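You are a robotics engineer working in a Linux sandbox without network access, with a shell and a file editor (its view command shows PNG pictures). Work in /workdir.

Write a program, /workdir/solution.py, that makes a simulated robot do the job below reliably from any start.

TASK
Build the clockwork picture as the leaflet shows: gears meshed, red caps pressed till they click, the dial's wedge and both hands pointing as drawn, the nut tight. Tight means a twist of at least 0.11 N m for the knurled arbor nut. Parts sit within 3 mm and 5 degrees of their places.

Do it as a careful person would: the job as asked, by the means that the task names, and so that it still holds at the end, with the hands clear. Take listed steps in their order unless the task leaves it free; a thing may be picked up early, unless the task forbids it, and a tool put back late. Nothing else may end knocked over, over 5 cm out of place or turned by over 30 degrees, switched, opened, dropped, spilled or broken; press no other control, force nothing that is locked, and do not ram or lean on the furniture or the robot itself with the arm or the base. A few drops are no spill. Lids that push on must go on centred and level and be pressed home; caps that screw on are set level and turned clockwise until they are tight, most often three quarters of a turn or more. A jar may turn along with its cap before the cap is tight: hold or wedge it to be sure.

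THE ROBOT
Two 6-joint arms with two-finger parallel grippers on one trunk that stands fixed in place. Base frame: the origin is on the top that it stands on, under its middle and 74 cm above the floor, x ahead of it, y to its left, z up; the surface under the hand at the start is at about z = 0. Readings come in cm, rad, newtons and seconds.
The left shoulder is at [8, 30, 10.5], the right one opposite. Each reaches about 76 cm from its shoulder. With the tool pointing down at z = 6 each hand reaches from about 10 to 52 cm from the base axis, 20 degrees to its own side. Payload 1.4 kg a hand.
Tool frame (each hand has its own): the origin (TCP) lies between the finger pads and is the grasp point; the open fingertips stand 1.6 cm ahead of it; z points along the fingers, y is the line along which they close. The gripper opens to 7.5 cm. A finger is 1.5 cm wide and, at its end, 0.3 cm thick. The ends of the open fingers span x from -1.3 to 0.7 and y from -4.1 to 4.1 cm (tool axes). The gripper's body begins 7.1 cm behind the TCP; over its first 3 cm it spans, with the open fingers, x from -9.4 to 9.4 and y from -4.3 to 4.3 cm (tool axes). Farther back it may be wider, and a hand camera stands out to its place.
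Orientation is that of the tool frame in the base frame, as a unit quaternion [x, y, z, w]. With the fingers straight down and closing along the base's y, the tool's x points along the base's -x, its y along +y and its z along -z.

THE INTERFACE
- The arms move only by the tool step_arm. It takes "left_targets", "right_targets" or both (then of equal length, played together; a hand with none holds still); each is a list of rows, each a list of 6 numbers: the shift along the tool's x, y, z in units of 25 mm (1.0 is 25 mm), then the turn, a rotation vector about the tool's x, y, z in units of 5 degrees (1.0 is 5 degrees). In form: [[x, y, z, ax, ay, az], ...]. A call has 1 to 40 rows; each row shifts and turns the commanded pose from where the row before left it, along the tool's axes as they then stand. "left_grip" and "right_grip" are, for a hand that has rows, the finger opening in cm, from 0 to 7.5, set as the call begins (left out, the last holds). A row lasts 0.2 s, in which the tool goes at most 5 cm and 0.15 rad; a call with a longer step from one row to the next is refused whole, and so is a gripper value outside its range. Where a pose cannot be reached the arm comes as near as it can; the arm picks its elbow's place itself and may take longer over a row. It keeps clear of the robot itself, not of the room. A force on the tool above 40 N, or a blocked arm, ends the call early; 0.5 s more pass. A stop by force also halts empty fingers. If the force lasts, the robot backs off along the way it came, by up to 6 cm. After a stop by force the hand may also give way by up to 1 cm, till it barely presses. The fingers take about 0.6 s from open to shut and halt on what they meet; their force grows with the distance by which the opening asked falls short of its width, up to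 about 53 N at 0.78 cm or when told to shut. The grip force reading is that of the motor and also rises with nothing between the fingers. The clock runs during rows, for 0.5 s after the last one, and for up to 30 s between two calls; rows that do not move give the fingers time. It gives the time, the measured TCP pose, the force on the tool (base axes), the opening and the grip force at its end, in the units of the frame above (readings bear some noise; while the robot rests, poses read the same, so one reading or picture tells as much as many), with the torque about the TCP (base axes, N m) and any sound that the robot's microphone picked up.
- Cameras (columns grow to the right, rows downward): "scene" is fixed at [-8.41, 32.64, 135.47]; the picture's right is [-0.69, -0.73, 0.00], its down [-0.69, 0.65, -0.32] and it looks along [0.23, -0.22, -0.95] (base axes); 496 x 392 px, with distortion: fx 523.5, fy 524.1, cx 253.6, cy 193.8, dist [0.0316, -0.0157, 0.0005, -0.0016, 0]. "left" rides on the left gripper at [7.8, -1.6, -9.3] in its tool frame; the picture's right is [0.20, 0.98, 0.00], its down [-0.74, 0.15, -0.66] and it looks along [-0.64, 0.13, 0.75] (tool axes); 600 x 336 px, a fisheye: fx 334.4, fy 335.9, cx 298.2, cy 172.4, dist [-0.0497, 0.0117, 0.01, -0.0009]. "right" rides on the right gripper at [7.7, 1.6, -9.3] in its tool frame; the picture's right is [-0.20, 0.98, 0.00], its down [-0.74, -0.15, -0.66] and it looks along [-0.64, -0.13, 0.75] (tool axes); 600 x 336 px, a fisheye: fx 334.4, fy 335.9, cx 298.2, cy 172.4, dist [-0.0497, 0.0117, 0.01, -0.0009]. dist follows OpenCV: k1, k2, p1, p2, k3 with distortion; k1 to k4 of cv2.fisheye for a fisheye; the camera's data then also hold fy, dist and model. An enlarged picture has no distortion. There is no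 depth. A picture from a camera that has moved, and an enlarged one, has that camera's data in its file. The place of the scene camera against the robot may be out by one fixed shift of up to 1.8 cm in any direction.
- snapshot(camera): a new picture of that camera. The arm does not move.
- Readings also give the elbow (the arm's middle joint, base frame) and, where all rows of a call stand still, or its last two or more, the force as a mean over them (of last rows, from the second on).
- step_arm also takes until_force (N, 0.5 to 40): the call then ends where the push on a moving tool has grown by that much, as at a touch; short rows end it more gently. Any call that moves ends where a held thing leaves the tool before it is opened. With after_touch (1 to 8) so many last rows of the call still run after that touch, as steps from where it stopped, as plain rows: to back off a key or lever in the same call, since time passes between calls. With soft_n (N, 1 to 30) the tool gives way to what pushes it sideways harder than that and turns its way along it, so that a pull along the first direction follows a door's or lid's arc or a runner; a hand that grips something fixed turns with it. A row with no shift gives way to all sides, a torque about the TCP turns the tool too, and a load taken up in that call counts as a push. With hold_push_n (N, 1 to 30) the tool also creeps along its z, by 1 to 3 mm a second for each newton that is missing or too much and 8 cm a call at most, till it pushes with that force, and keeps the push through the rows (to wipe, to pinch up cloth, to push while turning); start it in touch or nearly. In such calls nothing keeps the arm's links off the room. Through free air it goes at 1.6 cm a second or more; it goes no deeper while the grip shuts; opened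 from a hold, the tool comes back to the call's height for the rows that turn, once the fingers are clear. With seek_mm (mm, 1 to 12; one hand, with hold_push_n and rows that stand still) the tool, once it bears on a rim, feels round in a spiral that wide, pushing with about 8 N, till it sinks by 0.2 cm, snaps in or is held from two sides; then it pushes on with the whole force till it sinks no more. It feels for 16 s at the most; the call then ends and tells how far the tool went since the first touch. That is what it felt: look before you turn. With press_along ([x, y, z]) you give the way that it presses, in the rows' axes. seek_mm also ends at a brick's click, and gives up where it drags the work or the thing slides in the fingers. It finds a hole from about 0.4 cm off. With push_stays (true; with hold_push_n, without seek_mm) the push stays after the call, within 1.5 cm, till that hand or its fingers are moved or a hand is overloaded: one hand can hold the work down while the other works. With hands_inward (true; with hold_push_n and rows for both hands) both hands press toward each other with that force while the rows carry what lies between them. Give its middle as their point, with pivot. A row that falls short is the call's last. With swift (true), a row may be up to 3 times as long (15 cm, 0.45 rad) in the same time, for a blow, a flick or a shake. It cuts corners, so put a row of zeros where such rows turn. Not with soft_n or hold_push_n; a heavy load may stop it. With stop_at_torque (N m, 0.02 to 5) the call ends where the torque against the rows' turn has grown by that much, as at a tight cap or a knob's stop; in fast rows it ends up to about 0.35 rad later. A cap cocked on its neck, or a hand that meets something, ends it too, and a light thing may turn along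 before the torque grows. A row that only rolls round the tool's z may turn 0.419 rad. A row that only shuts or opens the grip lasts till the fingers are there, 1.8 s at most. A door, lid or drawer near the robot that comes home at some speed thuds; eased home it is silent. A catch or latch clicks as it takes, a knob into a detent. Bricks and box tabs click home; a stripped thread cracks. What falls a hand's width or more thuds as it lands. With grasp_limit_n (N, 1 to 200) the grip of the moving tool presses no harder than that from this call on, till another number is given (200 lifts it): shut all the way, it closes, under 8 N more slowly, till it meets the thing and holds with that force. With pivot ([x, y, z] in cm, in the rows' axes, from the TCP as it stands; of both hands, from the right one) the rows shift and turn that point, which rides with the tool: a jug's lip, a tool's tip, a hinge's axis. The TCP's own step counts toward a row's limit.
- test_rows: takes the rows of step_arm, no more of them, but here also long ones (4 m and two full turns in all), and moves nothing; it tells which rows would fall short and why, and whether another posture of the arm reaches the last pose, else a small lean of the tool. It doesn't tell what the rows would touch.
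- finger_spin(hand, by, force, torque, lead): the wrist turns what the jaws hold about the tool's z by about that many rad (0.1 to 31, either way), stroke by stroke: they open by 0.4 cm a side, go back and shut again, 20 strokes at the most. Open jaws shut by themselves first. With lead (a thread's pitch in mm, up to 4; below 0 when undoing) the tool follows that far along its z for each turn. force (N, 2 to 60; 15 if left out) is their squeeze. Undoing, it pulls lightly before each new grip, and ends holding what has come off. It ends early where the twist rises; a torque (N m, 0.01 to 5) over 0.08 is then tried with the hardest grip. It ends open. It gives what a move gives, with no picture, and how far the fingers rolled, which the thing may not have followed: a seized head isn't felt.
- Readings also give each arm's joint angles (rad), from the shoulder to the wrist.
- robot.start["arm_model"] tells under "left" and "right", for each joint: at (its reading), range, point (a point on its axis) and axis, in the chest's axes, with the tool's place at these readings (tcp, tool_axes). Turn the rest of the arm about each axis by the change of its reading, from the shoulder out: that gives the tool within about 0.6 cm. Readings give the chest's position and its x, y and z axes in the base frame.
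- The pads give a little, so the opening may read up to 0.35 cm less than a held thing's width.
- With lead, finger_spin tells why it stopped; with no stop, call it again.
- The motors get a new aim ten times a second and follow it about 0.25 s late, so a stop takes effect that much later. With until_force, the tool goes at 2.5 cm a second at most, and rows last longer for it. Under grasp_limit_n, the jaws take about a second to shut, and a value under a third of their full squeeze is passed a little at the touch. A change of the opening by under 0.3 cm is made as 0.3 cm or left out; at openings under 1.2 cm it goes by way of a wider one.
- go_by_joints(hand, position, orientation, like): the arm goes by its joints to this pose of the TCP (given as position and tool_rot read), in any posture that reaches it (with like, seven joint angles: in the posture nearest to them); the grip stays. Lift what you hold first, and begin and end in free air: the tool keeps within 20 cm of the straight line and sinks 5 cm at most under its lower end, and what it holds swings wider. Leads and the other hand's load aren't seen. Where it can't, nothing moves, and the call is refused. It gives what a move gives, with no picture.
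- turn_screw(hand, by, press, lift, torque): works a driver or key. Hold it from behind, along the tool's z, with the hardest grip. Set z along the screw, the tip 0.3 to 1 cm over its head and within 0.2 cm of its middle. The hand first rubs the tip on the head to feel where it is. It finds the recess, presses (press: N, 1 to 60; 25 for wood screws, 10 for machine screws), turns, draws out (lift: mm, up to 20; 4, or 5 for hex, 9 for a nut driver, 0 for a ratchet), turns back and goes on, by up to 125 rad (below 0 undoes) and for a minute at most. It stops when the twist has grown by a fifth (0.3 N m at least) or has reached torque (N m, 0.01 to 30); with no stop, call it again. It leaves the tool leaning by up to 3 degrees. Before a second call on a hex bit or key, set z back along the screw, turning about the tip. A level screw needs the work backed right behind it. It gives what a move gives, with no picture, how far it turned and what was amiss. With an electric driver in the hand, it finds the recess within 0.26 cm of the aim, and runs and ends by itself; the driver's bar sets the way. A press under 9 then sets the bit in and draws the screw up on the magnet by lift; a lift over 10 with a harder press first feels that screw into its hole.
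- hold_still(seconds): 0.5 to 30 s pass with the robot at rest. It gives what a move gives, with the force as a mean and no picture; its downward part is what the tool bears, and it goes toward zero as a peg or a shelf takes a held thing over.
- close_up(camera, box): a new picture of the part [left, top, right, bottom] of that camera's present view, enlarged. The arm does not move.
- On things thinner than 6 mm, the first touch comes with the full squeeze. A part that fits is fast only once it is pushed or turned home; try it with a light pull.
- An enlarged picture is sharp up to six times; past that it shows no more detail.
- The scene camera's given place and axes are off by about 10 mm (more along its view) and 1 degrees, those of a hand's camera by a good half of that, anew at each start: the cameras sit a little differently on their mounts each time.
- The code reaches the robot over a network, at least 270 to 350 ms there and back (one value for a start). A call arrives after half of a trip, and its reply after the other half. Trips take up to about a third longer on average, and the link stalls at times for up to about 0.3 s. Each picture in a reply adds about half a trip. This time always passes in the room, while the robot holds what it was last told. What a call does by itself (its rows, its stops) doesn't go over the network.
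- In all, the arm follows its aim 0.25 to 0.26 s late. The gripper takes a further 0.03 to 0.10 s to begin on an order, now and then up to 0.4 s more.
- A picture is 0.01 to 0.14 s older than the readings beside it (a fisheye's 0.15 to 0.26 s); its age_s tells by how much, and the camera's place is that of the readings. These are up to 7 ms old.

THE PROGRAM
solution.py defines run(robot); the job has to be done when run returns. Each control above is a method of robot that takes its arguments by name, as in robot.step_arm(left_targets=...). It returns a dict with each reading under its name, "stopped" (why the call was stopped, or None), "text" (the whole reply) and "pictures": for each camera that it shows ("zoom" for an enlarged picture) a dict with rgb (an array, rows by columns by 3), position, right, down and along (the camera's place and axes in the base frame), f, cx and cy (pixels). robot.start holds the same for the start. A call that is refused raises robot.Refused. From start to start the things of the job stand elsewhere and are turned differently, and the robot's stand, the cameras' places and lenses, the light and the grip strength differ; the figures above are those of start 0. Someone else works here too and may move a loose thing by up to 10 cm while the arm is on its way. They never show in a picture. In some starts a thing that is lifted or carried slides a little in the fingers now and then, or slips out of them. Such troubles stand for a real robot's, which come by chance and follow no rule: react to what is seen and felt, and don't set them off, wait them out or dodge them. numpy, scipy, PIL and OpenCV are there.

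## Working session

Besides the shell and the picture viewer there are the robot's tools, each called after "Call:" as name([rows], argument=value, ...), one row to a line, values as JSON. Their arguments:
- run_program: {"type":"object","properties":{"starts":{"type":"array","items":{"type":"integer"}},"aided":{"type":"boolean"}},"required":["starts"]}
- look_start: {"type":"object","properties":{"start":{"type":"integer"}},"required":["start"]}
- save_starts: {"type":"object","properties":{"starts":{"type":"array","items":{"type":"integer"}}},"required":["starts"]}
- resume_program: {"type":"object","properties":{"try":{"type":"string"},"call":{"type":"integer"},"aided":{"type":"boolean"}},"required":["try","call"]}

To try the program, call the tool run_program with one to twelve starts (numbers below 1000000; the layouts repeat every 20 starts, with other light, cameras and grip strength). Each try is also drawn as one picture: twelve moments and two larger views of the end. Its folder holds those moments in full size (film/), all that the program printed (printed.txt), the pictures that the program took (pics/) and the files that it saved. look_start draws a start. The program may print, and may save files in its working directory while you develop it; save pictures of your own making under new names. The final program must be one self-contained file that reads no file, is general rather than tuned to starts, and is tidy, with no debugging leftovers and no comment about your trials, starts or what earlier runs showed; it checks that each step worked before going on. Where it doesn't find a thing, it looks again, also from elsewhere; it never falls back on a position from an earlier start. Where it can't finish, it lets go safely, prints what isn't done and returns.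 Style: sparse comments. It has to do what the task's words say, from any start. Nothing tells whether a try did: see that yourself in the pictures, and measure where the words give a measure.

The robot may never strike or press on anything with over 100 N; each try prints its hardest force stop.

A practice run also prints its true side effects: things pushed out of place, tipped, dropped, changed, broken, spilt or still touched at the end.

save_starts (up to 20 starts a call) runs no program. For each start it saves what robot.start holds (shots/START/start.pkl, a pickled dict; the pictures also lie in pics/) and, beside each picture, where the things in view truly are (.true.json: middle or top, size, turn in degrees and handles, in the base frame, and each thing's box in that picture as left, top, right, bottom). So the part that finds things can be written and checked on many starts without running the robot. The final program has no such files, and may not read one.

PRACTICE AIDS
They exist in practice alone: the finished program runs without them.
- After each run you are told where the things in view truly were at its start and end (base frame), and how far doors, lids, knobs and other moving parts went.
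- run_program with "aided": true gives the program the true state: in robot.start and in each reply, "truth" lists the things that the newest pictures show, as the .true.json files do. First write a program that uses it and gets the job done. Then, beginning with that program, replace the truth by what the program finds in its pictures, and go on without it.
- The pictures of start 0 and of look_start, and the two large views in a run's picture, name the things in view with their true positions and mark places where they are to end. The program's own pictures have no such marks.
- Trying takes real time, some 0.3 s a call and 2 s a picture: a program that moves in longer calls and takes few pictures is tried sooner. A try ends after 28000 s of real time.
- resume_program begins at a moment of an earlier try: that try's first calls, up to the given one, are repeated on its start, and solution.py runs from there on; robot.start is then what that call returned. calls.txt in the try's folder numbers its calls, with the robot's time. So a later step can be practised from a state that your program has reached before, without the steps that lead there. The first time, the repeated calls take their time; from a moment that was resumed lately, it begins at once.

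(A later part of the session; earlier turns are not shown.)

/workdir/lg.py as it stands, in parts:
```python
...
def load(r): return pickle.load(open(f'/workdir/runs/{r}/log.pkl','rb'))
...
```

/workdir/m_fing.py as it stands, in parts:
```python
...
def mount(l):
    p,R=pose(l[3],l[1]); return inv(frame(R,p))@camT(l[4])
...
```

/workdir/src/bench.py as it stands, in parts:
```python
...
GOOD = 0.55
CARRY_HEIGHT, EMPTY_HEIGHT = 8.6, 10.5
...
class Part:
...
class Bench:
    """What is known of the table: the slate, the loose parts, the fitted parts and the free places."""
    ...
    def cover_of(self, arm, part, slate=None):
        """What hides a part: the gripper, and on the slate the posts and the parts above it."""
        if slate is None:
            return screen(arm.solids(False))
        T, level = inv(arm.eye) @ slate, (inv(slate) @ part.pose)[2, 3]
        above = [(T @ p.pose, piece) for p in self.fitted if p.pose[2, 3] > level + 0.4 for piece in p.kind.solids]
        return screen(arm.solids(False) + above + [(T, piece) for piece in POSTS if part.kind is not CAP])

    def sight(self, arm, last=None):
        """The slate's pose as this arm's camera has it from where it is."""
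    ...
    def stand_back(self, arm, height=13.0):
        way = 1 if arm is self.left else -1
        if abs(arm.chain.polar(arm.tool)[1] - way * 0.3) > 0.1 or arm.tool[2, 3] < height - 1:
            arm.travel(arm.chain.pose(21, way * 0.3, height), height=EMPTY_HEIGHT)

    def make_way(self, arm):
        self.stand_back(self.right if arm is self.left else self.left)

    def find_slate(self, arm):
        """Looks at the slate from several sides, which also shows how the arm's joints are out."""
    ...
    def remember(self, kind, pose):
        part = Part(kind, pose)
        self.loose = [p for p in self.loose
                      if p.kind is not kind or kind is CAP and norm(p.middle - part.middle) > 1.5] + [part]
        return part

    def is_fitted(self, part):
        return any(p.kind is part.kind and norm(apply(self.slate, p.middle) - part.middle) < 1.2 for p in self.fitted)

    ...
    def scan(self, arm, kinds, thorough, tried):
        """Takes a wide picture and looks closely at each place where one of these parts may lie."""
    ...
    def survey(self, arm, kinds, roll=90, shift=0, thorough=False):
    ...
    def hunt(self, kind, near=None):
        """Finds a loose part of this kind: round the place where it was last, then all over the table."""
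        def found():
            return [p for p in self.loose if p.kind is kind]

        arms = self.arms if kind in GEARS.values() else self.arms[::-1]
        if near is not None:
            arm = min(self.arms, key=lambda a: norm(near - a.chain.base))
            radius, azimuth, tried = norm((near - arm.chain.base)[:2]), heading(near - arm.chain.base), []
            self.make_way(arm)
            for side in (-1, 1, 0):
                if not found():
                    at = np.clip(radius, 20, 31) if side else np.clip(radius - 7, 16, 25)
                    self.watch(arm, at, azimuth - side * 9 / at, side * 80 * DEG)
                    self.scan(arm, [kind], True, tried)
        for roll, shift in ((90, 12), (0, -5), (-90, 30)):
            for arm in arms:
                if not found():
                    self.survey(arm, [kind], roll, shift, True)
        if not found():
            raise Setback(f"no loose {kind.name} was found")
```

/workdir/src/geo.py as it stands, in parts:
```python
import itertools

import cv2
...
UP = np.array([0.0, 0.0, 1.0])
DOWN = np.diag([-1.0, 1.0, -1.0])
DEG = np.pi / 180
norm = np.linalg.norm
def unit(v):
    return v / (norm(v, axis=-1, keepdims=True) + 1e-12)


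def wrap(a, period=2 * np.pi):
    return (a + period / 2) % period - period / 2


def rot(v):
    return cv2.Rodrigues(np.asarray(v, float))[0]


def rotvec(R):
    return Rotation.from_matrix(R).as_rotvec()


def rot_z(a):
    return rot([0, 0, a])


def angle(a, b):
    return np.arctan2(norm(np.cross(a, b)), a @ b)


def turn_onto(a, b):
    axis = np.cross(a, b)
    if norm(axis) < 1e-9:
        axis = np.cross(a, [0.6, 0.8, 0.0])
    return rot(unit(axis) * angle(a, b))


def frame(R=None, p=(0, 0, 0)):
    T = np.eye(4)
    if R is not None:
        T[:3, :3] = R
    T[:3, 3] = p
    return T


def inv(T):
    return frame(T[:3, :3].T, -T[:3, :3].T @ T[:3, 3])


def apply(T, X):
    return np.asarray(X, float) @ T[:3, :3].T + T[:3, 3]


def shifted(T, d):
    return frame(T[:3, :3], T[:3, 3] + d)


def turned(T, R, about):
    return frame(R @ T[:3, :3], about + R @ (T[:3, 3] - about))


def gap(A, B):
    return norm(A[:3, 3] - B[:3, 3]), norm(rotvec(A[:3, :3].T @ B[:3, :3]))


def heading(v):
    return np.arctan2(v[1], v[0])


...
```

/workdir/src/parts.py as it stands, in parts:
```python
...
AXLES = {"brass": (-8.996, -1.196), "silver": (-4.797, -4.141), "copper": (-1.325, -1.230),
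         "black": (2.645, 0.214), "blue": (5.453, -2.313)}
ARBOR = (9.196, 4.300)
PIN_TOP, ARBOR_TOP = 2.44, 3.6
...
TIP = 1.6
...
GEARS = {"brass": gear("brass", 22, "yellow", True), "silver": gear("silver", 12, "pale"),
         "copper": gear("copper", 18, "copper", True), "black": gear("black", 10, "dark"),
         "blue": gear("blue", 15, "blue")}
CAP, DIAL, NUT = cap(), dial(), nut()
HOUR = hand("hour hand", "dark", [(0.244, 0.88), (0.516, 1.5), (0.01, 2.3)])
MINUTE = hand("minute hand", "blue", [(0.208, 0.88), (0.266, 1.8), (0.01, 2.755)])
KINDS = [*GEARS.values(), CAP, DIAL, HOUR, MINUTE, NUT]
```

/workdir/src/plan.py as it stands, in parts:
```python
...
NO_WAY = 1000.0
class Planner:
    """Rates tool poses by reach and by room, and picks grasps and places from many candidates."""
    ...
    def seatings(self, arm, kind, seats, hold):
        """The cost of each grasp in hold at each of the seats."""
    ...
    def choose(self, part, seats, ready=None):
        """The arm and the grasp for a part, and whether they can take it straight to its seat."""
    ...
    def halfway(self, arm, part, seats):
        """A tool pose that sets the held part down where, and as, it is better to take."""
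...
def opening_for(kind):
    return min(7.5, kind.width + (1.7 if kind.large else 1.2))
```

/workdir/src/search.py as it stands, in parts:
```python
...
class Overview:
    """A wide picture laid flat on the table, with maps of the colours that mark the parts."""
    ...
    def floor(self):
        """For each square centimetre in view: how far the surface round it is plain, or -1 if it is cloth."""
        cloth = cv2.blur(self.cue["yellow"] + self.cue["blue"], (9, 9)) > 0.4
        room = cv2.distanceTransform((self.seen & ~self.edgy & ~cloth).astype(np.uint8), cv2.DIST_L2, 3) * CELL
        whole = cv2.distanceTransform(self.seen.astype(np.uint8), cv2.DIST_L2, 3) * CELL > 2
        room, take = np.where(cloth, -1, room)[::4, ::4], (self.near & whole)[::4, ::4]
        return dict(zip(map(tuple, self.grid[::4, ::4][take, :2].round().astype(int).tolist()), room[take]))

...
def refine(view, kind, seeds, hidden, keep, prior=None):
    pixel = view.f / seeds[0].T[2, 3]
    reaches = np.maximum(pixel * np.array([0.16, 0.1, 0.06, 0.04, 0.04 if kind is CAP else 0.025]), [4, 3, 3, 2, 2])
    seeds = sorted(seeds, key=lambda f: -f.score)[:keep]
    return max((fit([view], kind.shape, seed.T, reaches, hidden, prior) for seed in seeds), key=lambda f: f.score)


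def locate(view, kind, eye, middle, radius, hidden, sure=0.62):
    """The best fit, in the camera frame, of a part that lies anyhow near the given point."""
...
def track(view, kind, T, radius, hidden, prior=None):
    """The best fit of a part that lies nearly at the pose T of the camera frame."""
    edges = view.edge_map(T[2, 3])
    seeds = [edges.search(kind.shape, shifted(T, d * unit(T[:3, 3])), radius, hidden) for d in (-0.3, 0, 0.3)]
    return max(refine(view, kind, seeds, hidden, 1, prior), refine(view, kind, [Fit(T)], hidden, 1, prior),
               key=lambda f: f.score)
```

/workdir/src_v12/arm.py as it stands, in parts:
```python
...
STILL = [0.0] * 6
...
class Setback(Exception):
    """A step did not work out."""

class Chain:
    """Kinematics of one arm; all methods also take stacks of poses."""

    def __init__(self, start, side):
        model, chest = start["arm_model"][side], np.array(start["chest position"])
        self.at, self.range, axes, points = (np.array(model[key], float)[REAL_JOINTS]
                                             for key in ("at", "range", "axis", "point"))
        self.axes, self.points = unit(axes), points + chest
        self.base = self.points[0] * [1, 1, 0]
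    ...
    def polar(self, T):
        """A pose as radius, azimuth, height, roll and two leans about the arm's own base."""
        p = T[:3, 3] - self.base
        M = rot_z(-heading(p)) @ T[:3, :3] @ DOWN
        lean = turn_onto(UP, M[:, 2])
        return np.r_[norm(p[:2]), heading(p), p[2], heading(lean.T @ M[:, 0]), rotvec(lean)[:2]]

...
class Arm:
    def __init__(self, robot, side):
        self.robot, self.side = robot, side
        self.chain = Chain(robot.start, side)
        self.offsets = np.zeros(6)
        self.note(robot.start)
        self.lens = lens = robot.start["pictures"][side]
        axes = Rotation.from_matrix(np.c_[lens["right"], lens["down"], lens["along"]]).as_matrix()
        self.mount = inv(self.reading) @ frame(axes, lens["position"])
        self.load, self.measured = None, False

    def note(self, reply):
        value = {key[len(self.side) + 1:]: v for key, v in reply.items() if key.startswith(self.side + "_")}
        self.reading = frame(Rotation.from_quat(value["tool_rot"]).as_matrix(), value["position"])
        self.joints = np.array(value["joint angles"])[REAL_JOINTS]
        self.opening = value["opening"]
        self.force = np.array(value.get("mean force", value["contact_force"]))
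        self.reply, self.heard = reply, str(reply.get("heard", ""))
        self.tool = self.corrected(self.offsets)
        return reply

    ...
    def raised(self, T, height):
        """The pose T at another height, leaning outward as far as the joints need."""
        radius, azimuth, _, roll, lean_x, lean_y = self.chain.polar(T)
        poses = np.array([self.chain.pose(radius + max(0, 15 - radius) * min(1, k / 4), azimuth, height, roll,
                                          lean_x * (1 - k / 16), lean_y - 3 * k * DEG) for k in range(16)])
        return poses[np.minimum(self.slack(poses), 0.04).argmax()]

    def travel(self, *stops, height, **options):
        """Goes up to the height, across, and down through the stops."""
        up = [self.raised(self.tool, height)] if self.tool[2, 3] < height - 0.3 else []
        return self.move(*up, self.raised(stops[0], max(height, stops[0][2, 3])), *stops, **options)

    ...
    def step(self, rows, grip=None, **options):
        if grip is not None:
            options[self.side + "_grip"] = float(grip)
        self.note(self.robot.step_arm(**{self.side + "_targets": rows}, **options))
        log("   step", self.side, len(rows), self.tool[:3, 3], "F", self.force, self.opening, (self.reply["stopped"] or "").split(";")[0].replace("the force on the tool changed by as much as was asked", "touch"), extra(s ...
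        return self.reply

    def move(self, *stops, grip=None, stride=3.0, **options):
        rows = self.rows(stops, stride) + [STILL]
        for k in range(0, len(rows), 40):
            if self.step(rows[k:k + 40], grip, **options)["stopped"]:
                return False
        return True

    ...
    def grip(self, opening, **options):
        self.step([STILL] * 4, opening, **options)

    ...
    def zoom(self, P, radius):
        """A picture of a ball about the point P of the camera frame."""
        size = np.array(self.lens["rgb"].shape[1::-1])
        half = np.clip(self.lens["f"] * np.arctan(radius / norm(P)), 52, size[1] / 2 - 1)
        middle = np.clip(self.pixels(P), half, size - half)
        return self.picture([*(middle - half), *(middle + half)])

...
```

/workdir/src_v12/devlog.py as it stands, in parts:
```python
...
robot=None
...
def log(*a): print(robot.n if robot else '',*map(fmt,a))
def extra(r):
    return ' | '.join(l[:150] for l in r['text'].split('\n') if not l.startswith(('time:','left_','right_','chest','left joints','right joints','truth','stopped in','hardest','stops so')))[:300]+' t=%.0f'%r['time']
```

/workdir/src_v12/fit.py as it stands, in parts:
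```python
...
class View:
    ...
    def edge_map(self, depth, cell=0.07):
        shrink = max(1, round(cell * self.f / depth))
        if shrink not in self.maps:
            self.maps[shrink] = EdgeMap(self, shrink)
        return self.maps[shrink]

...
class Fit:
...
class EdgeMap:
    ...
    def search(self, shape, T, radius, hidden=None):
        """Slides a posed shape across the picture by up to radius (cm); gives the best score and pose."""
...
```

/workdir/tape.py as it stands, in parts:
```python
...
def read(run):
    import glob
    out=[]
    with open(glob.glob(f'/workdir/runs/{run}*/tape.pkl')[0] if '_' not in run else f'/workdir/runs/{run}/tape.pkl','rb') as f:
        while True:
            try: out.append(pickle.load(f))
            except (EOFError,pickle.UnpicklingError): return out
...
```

```bash
cd /workdir && cat > src/job.py <<'E'
from plan import *

NO_TURN = np.diag([0, 0, 0, 1e7, 1e7, 1e7])
POINTING = {DIAL: 0, HOUR: -np.pi / 2, MINUTE: np.pi / 2}
TWIST, PITCH = 0.16, 0.8


class Job:
    def __init__(self, robot):
        self.robot = robot
        self.bench = Bench(robot)
        self.planner = Planner(self.bench)
        self.last_seen, self.threaded = {}, None

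    def look_at(self, arm, part, afresh):
        """Measures a loose part again; it may have been moved."""
        bench, kind, eye = self.bench, part.kind, arm.eye
        view = arm.zoom(apply(inv(eye), part.middle), kind.radius + (1.5 if afresh else 0.6))
        hidden = bench.cover_of(arm, part, bench.slate if bench.on_slate(part.middle) else None)
        found = track(view, kind, inv(eye) @ part.pose, 1.5 if afresh else 0.5, hidden)
        if found.score < 0.7 or afresh and kind is CAP:
            found = max(found, locate(view, kind, eye, part.middle, 2 if afresh else 1, hidden, 0.7), key=lambda f: f.score)
        seen = Part(kind, eye @ found.T)
        if kind is CAP and seen.tilt < 7 * DEG:
            level = inv(eye) @ turned(seen.pose, turn_onto(seen.pose[:3, 2], UP), seen.middle)
            seen.pose = eye @ refine(view, kind, [Fit(level)], hidden, 1, (level, NO_TURN)).T
        log("look", kind.name, found.score, found.count, seen.middle, seen.middle - part.middle, seen.tilt / DEG)
        bench.loose.remove(part)
        self.last_seen[kind] = part.middle
        if found.score > (GOOD if afresh else 0.45) and found.count > 35 and not bench.is_fitted(seen):
            return bench.remember(kind, like(kind, seen.pose, part.pose))
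        if afresh:
            bench.scan(arm, [kind], True, [])
            for other in bench.loose:
                if other.kind is kind and norm(other.middle - part.middle) < (5 if kind is CAP else 15):
                    return other
        raise Setback(f"the {kind.name} is not where it was")

    def approach(self, part, seats):
        """Brings a hand over the part; gives the hand, the part as now seen, the grasp and whether it is final."""
        arm, hold, direct = self.planner.choose(part, seats)
        for _ in range(5):
            self.bench.make_way(arm)
            over = part.pose @ hold @ frame(p=(0, 0, -4.0))
            arm.travel(arm.raised(over, over[2, 3]), height=EMPTY_HEIGHT, grip=opening_for(part.kind))
            before, part = part, self.look_at(arm, part, True)
            other, hold, direct = self.planner.choose(part, seats, arm)
            if other is arm and gap(arm.tool, part.pose @ hold)[1] < 35 * DEG and norm(part.middle - before.middle) < 2:
                return arm, part, hold, direct
            arm = other
        raise Setback(f"no grasp on the {part.kind.name} was settled")

    def pick(self, arm, part, hold):
        kind = part.kind
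        self.planner.failed.append(part.pose @ hold)
        near = part.pose @ hold @ frame(p=(0, 0, -1.7))
        arm.move(near @ frame(p=(0, 0, -0.8)), near, stride=1.5)
        before, part = part, self.look_at(arm, part, False)
        if norm(part.middle - before.middle) > 0.8 or angle(part.pose[:3, 2], before.pose[:3, 2]) > 12 * DEG:
            raise Setback(f"the {kind.name} has moved")
        grasp = part.pose @ hold
        if not arm.move(grasp @ frame(p=(0, 0, -1.2)), grasp, stride=0.4, until_force=7):
            arm.move(arm.tool @ frame(p=(0, 0, -0.15)))
        miss = apply(inv(grasp), arm.tool[:3, 3])
        log("grasp miss", miss, gap(grasp, arm.tool)[1] / DEG)
        if miss[2] < (-0.95 if kind is CAP else -0.45):
            raise Setback(f"the fingers do not get round the {kind.name}")
        if abs(miss[0]) > 0.15:
            arm.move(arm.tool @ frame(p=(-miss[0], 0, 0)))
        part.in_hand = centred(inv(arm.tool) @ part.pose)
        arm.grip(0)
        self.bench.loose.remove(part)
        arm.load = part
        self.lift(arm, -1.8 * arm.tool[:3, 2])
        self.check_load(arm)
        self.planner.failed.pop()

    def lift(self, arm, way):
        """Lifts the held part, unless it proves fast on the slate."""
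        start, on_slate = arm.tool, self.bench.on_slate(arm.tool[:3, 3])
        self.check_grip(arm)
        for length in (0.6, norm(way)) if on_slate else (norm(way),):
            arm.move(shifted(start, length * unit(way)), stride=0.8)
            self.check_grip(arm)
            if on_slate and arm.force[2] < -7:
                arm.move(start, stride=0.4)
                part = self.let_go(arm)
                if part.kind is CAP:
                    self.bench.fitted.append(Part(CAP, inv(self.bench.slate) @ part.pose))
                raise Setback(f"the {part.kind.name} is fast")

    def check_grip(self, arm):
        part = arm.load
        part.pose = arm.tool @ part.in_hand
        self.last_seen[part.kind] = part.middle
        if arm.opening < min(part.kind.width, 1.6) - 0.9:
            arm.load = None
            raise Setback(f"the {part.kind.name} left the fingers")

    def find_load(self, arm, slate=None):
        """Measures how the part sits in the fingers; False if it cannot be made out."""
        self.check_grip(arm)
        part, hidden = arm.load, self.bench.cover_of(arm, arm.load, slate)
        kind, T = part.kind, inv(arm.mount) @ part.in_hand
        view = arm.zoom(apply(T, [0, 0, kind.height / 2]), kind.radius + 0.4)
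        found = track(view, kind, T, 0.6, hidden)
        if found.score < 0.65:
            edges, pinch = view.edge_map(T[2, 3]), apply(T, [0, 0, kind.tip + 0.4])
            seeds = [edges.search(kind.shape, turned(shifted(T, d * unit(T[:3, 3])), rot(a * DEG * arm.mount[1, :3]), pinch)
                                  @ frame(rot_z(b * DEG)), 1, hidden)
                     for a in range(-32, 33, 8) for b in (-8, 0, 8) for d in (-0.5, 0, 0.5)]
            found = max(found, refine(view, kind, seeds, hidden, 5), key=lambda f: f.score)
        if kind is CAP and angle(found.T[:3, 2], T[:3, 2]) < 4 * DEG:
            log("free", found.score, (arm.mount @ found.T)[:3, 3], (arm.mount @ found.T)[:2, 2] / DEG)
            middle = apply(found.T, [0, 0, 0.5])
            steady = turned(found.T, turn_onto(found.T[:3, 2], T[:3, 2]), middle)
            found.T = refine(view, kind, [Fit(steady)], hidden, 1, (steady, NO_TURN)).T
        now = like(kind, arm.mount @ found.T, part.in_hand)
        log("load", kind.name, found.score, found.count, now[:3, 3], "d", (now - part.in_hand)[:3, 3], rotvec(now[:3, :3] @ part.in_hand[:3, :3].T) / DEG, "axis", now[:2, 2] / DEG)
        if found.score > 0.42:
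            part.in_hand, part.pose = now, arm.tool @ now
        return found.score > 0.42

    def check_load(self, arm, slate=None):
        if not self.find_load(arm, slate):
            raise Setback(f"the {arm.load.kind.name} is not made out in the fingers")

    def carry(self, arm, *stops):
        for _ in range(3):
            arrived = arm.travel(*stops, height=CARRY_HEIGHT)
            self.check_grip(arm)
            if arrived:
                return
        raise Setback("the arm is blocked")

    def let_go(self, arm):
        part = arm.load
        part.pose, arm.load = arm.tool @ part.in_hand, None
        arm.grip(min(7.5, part.kind.width + 1.0))
        self.withdraw(arm)
        return part

    def withdraw(self, arm):
        away = shifted(arm.tool, UP * 2.5)
        arm.move(shifted(arm.tool, UP * 1.2), arm.raised(away, away[2, 3]), stride=1.0)

    def put_down(self, arm, depth):
        """Lowers the held part by up to depth, till it touches, and leaves it there."""
        arm.move(shifted(arm.tool, -UP * depth), stride=0.2, until_force=8)
        self.check_grip(arm)
        part = self.let_go(arm)
        up = part.pose[:3, 2]
        rest = UP if part.tilt < 45 * DEG else -UP if part.tilt > 135 * DEG else unit(up * [1, 1, 0])
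        self.bench.remember(part.kind, turned(part.pose, turn_onto(up, rest), part.middle))

    def set_down(self, arm, seats):
        """Sets the held part on a free place, to be taken again."""
        there = None
        for _ in range(4):
            T = self.planner.halfway(arm, arm.load, seats)
            if there is not None and norm(T[:2, 3] - there[:2, 3]) < 1.5:
                break
            there = T
            self.carry(arm, arm.raised(T, CARRY_HEIGHT))
            self.bench.floor.update(Overview(arm).floor())
            self.find_load(arm)
        self.carry(arm, shifted(T, UP * 2.5), shifted(T, UP * 1.4))
        self.put_down(arm, 2.0)

    def unload(self, seats):
        """Frees the hands after a setback."""
        for arm in self.bench.arms:
            with contextlib.suppress(Setback, self.robot.Refused):
                if arm.load:
                    self.lift(arm, UP * np.clip(CARRY_HEIGHT - arm.tool[2, 3], 0.7, 4))
                    self.set_down(arm, seats)
            with contextlib.suppress(Setback, self.robot.Refused):
                if arm.load:
                    self.put_down(arm, arm.load.pose[2, 3] + 0.5)

    def off_seat(self, arm, slate, seat):
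        """The held part's pose in the frame of its seat."""
        off = inv(slate @ seat) @ arm.tool @ arm.load.in_hand
        return off

    def measure(self, arm, slate, seat):
        self.check_grip(arm)
        slate = self.bench.sight(arm, slate)
        self.check_load(arm, slate)
        off = self.off_seat(arm, slate, seat)
        log("off", off[:3, 3], rotvec(off[:3, :3]) / DEG)
        return slate, off

    def over(self, arm, slate, seat, height):
        """The tool pose that holds the part this high over its seat."""
        return slate @ shifted(seat, UP * height) @ inv(arm.load.in_hand)

    def line_up(self, arm, seats, top):
        """Brings the held part over its post; gives the slate's pose and the seat that suits the arm."""
        part = arm.load
        costs = self.planner.seatings(arm, part.kind, seats, inv(part.in_hand)[None])[0]
        if costs.min() >= NO_WAY:
            raise Setback(f"the {part.kind.name} cannot be seated as it is held")
        seat, slate = seats[costs.argmin()], None
        rise = top - seat[2, 3]
        start = self.over(arm, self.bench.slate, seat, rise + 1.4)
        self.carry(arm, arm.raised(start, start[2, 3]))
        for _ in range(7):
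            slate, off = self.measure(arm, slate, seat)
            aside, turn = norm(off[:2, 3]), norm(rotvec(off[:3, :3]))
            if aside < 0.15 and off[2, 3] < rise + 0.7 and turn < 1.5 * DEG:
                return slate, seat
            if aside > 1.5:
                self.carry(arm, self.over(arm, slate, seat, rise + 1.0))
            else:
                arm.move(*(self.over(arm, slate, seat, rise + h) for h in (0.9, 0.45)), stride=0.4, until_force=12)
        raise Setback(f"the {part.kind.name} does not line up")

    def lower(self, arm, slate, seat, hop, height):
        """Lifts the held part by hop, centres it and lets it down to the height, or till it touches."""
        now = self.off_seat(arm, slate, seat)[2, 3]
        stops = [shifted(arm.tool, slate[:3, 2] * hop)] if hop else []
        stops += [self.over(arm, slate, seat, h) for h in (now + hop - 0.1, height)]
        arm.move(*stops, stride=0.25, until_force=8)

    def push(self, arm, slate, force, **options):
        down = (-slate[:3, 2] @ arm.tool[:3, :3]).tolist()
        arm.step([STILL] * 6, hold_push_n=force, press_along=down, **options)

    def slide_on(self, arm, seats, top, home):
        """Lets the held part down its post until it is less than home over its seat."""
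        kind, blocks = arm.load.kind, 0
        slate, seat = self.line_up(arm, seats, top)
        aim = seat
        for attempt in range(12):
            if attempt % 4 == 3:
                self.push(arm, slate, 10, seek_mm=5)
            else:
                self.lower(arm, slate, aim, 0.45 if attempt else 0, home - 0.3)
            slate, off = self.measure(arm, slate, seat)
            log("PECK", kind.name, attempt, off[:3, 3], arm.heard)
            aside, askew = norm(off[:2, 3]), kind.pointed and abs(heading(off[:3, 0])) > 2 * DEG
            if off[2, 3] < home and aside < 0.3 and not askew:
                return slate, seat
            if aside > 0.6 or angle(off[:3, 2], UP) > 7 * DEG:
                break
            if kind in GEARS.values() and abs(off[2, 3] - 0.6) < 0.2:
                blocks += 1
                aim = seat @ frame(rot_z(kind.period * wrap(0.4 * (blocks - 1), 1)))
        raise Setback(f"the {kind.name} does not go on")

    def snap_on(self, arm, seats, top):
        arm.heard = ""
        slate, seat = self.slide_on(arm, seats, top, 0.45)
        for force in (15, 22, 30):
            if "snap" not in arm.heard:
                self.push(arm, slate, force)
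        log("SNAP", arm.heard)
        if "snap" not in arm.heard:
            raise Setback("the cap does not click")
        self.bench.fitted.append(Part(CAP, seat))
        self.let_go(arm)

    def screw_on(self, arm, seats, top):
        slate, seat = self.slide_on(arm, seats, top, 0.6)
        self.push(arm, slate, 5)
        self.threaded, arm.load = (arm, inv(slate) @ arm.tool), None
        self.tighten(arm, slate, seat)

    def tighten(self, arm, slate, seat):
        """Turns the nut down in short runs, and sets the open fingers round it anew after each."""
        pose, heights, stops = shifted(seat, UP * 0.3), [], 0
        for _ in range(14):
            arm.note(self.robot.finger_spin(hand=arm.side, by=7, force=25, torque=TWIST, lead=PITCH))
            stopped = "twist" in (arm.reply["stopped"] or "")
            log("spin", arm.tool[:3, 3], arm.force, arm.opening, arm.heard, extra(arm.reply))
            slate = self.bench.sight(arm, slate)
            found = self.find_on_slate(arm, slate, NUT, pose)
            if found is None:
                continue
            pose = found
            heights.append(pose[2, 3] - seat[2, 3])
            stops = stops + 1 if stopped and heights[-1] < 0.09 else 0
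            if stops == 2 or len(heights) > 2 and min(heights[-2:]) > 0.42:
                break
            level = rot_z(heading(-(inv(slate) @ arm.tool)[:3, 0])) @ DOWN
            grasp = slate @ frame(level, pose[:3, 3] + UP * (NUT.tip + 0.1 + TIP))
            arm.move(shifted(grasp, UP * 0.4), grasp, stride=0.4)
        self.withdraw(arm)
        if stops < 2:
            if heights and heights[-1] > 0.42:
                self.threaded = None
                self.bench.remember(NUT, slate @ pose)
            raise Setback("the nut does not come tight")
        self.bench.fitted.append(Part(NUT, pose))

    def tighten_again(self, seat):
        arm, grasp = self.threaded
        over = shifted(self.bench.slate @ grasp, UP * 3)
        arm.travel(arm.raised(over, over[2, 3]), height=EMPTY_HEIGHT, grip=opening_for(NUT))
        slate = None
        for height in (1.5, 0.5, 0):
            slate = self.bench.sight(arm, slate)
            arm.move(shifted(slate @ grasp, UP * height), stride=0.4, until_force=8)
        self.tighten(arm, slate, seat)

    def find_on_slate(self, arm, slate, kind, expected):
        """The pose, in the slate's frame, of a part that lies about as expected; None if it is not seen."""
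        part = Part(kind, slate @ expected)
        T, hidden = inv(arm.eye) @ part.pose, self.bench.cover_of(arm, part, slate)
        view = arm.zoom(apply(T, [0, 0, kind.height / 2]), kind.radius + 0.5)
        found = track(view, kind, T, 0.6, hidden)
        if found.score < 0.65:
            found = max(found, locate(view, kind, arm.eye, part.middle, 0.8, hidden), key=lambda f: f.score)
        pose = like(kind, inv(slate) @ arm.eye @ found.T, expected)
        log("on slate", kind.name, found.score, found.count, pose[:3, 3], (inv(expected) @ pose)[:3, 3], rotvec((inv(expected) @ pose)[:3, :3]) / DEG)
        return pose if found.score > 0.45 and found.count > 30 else None

    def inspect(self, arm, kind, slate, seat):
        """Books a part that has been let go as fitted if it sits in its seat, else as loose."""
        bench = self.bench
        for look in range(3):
            if look:
                radius, azimuth = arm.chain.polar(slate @ seat)[:2]
                T = arm.chain.pose(radius, azimuth, EMPTY_HEIGHT, (60, -60)[look - 1] * DEG)
                arm.travel(arm.raised(T, EMPTY_HEIGHT), height=EMPTY_HEIGHT, grip=7.5)
            slate = bench.sight(arm, None if look else slate)
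            pose = self.find_on_slate(arm, slate, kind, seat)
            if pose is not None and is_seated(kind, inv(seat) @ pose):
                bench.fitted.append(Part(kind, pose))
                return
        if pose is not None:
            bench.remember(kind, slate @ pose)
        raise Setback(f"the {kind.name} is not home")

    def seats(self, kind, place):
        """All poses on the slate in which this part is rightly seated."""
        if kind.pointed:
            yaws = [POINTING[kind]]
        elif kind.large:
            yaw = 0
            for other in self.bench.fitted:
                line = (place - other.pose[:3, 3])[:2]
                if other.kind.large and norm(line) < kind.radius + other.kind.radius:
                    phase = (heading(line) - heading(other.pose[:3, 0])) / other.kind.period
                    yaw = heading(-line) + (phase + 0.5) * kind.period
            yaws = yaw + np.arange(0, 2 * np.pi - 0.01, kind.period)
        else:
            yaws = np.arange(0, 360, 15) * DEG
        return np.array([frame(rot_z(yaw), place) for yaw in yaws])

    def attempt(self, kind, seats):
        """Takes a part to its seat, or to a place from which it is better to take."""
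        bench, top = self.bench, ARBOR_TOP if kind.pointed or kind is NUT else PIN_TOP
        if self.threaded:
            return self.tighten_again(seats[0])
        if not any(p.kind is kind for p in bench.loose):
            bench.hunt(kind, self.last_seen.pop(kind, None))
        goal = apply(bench.slate, seats[0, :3, 3])
        part = min((p for p in bench.loose if p.kind is kind),
                   key=lambda p: norm(p.middle - goal) + p.tilt * 10 - 40 * bench.on_slate(p.middle))
        arm, part, hold, direct = self.approach(part, seats)
        self.pick(arm, part, hold)
        if not direct:
            self.set_down(arm, seats)
        elif kind is CAP:
            self.snap_on(arm, seats, top)
        elif kind is NUT:
            self.screw_on(arm, seats, top)
        else:
            slate, seat = self.slide_on(arm, seats, top, 0.15)
            self.let_go(arm)
            self.inspect(arm, kind, slate, seat)

    def is_done(self, kind, place):
        return any(p.kind is kind and norm(p.pose[:3, 3] - place) < 1 for p in self.bench.fitted)

    def install(self, kind, place):
        self.planner.failed.clear()
        for _ in range(14):
            if self.is_done(kind, place):
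                break
            seats = self.seats(kind, place)
            try:
                self.attempt(kind, seats)
            except (Setback, self.robot.Refused) as trouble:
                log("SETBACK", trouble)
                self.unload(seats)
                if isinstance(trouble, Lost):
                    break
        return self.is_done(kind, place)

    def run(self, only=KINDS):
        bench = self.bench
        for arm in bench.arms:
            bench.find_slate(arm)
            kinds = [kind for kind in KINDS if (kind in GEARS.values()) == (arm is bench.left)]
            if set(kinds) & set(only):
                bench.survey(arm, kinds)
        for kind, place in [s for s in STEPS if s[0] in only]:
            log("=====", kind.name)
            if not self.install(kind, place):
                log("FAILED", kind.name)
                break
        for arm in bench.arms:
            bench.stand_back(arm)


def is_seated(kind, off):
    askew = kind.pointed and abs(heading(off[:3, 0])) > 3.2 * DEG
    return norm(off[:2, 3]) < 0.25 and abs(off[2, 3]) < 0.2 and angle(off[:3, 2], UP) < 5 * DEG and not askew


def like(kind, T, reference):
    """The pose that looks the same as T and is turned most nearly like the reference."""
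    R = T[:3, :3].T @ reference[:3, :3]
    turn = np.arctan2(R[1, 0] - R[0, 1], R[0, 0] + R[1, 1])
    return T @ frame(rot_z(kind.period * round(turn / kind.period) if kind.period else turn))


def centred(T):
    """A part's pose in the tool frame once the fingers have closed on it."""
    axis, point = T[:3, 2], apply(T, [0, 0, 0.6])
    return shifted(turned(T, turn_onto(axis, unit(axis * [1, 0, 1])), point), [0, -point[1], 0])
E
python - <<'E'
def sub(f,a,b,n=1):
    s=open('/workdir/src/'+f).read(); assert a in s,(f,a); open('/workdir/src/'+f,'w').write(s.replace(a,b,n))
sub('geo.py','import itertools\n','import contextlib\nimport itertools\n')
sub('arm.py','''        self.offsets = np.zeros(6)
''','''        self.offsets, self.heard = np.zeros(6), ""
''')
sub('arm.py','''        self.reply, self.heard = reply, str(reply.get("heard", ""))
''','''        self.reply, self.heard = reply, self.heard + str(reply.get("heard") or "")
''')
sub('arm.py','''class Chain:''','''class Lost(Setback):
    """A part is nowhere to be found."""


class Chain:''')
sub('bench.py','raise Setback(f"no loose','raise Lost(f"no loose')
open('/workdir/src/parts.py','a').write('''STEPS = [(GEARS[name], np.array([*at, 0.075])) for name, at in AXLES.items()]
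STEPS += [(CAP, np.array([*at, 1.7])) for at in AXLES.values()]
STEPS += [(kind, np.array([*ARBOR, 0.9 * k])) for k, kind in enumerate((DIAL, HOUR, MINUTE, NUT))]
''')
E
cat > build.py <<'E'
import re
order='geo fit parts arm search bench plan job'.split()
out=[]
for m in order:
    s=open(f'/workdir/src/{m}.py').read()
    s=re.sub(r'^from (%s) import \*\n'%'|'.join(order),'',s,flags=re.M)
    s=re.sub(r'^from devlog import.*\n','',s,flags=re.M)
    s=re.sub(r'^ *log\(.*\n','',s,flags=re.M)
    out.append(s.strip('\n'))
print('\n\n\n'.join(out))
E
cd src && python -c "import job" && cd .. && cmp solution.py stub.py
```

```text
(no output)
```

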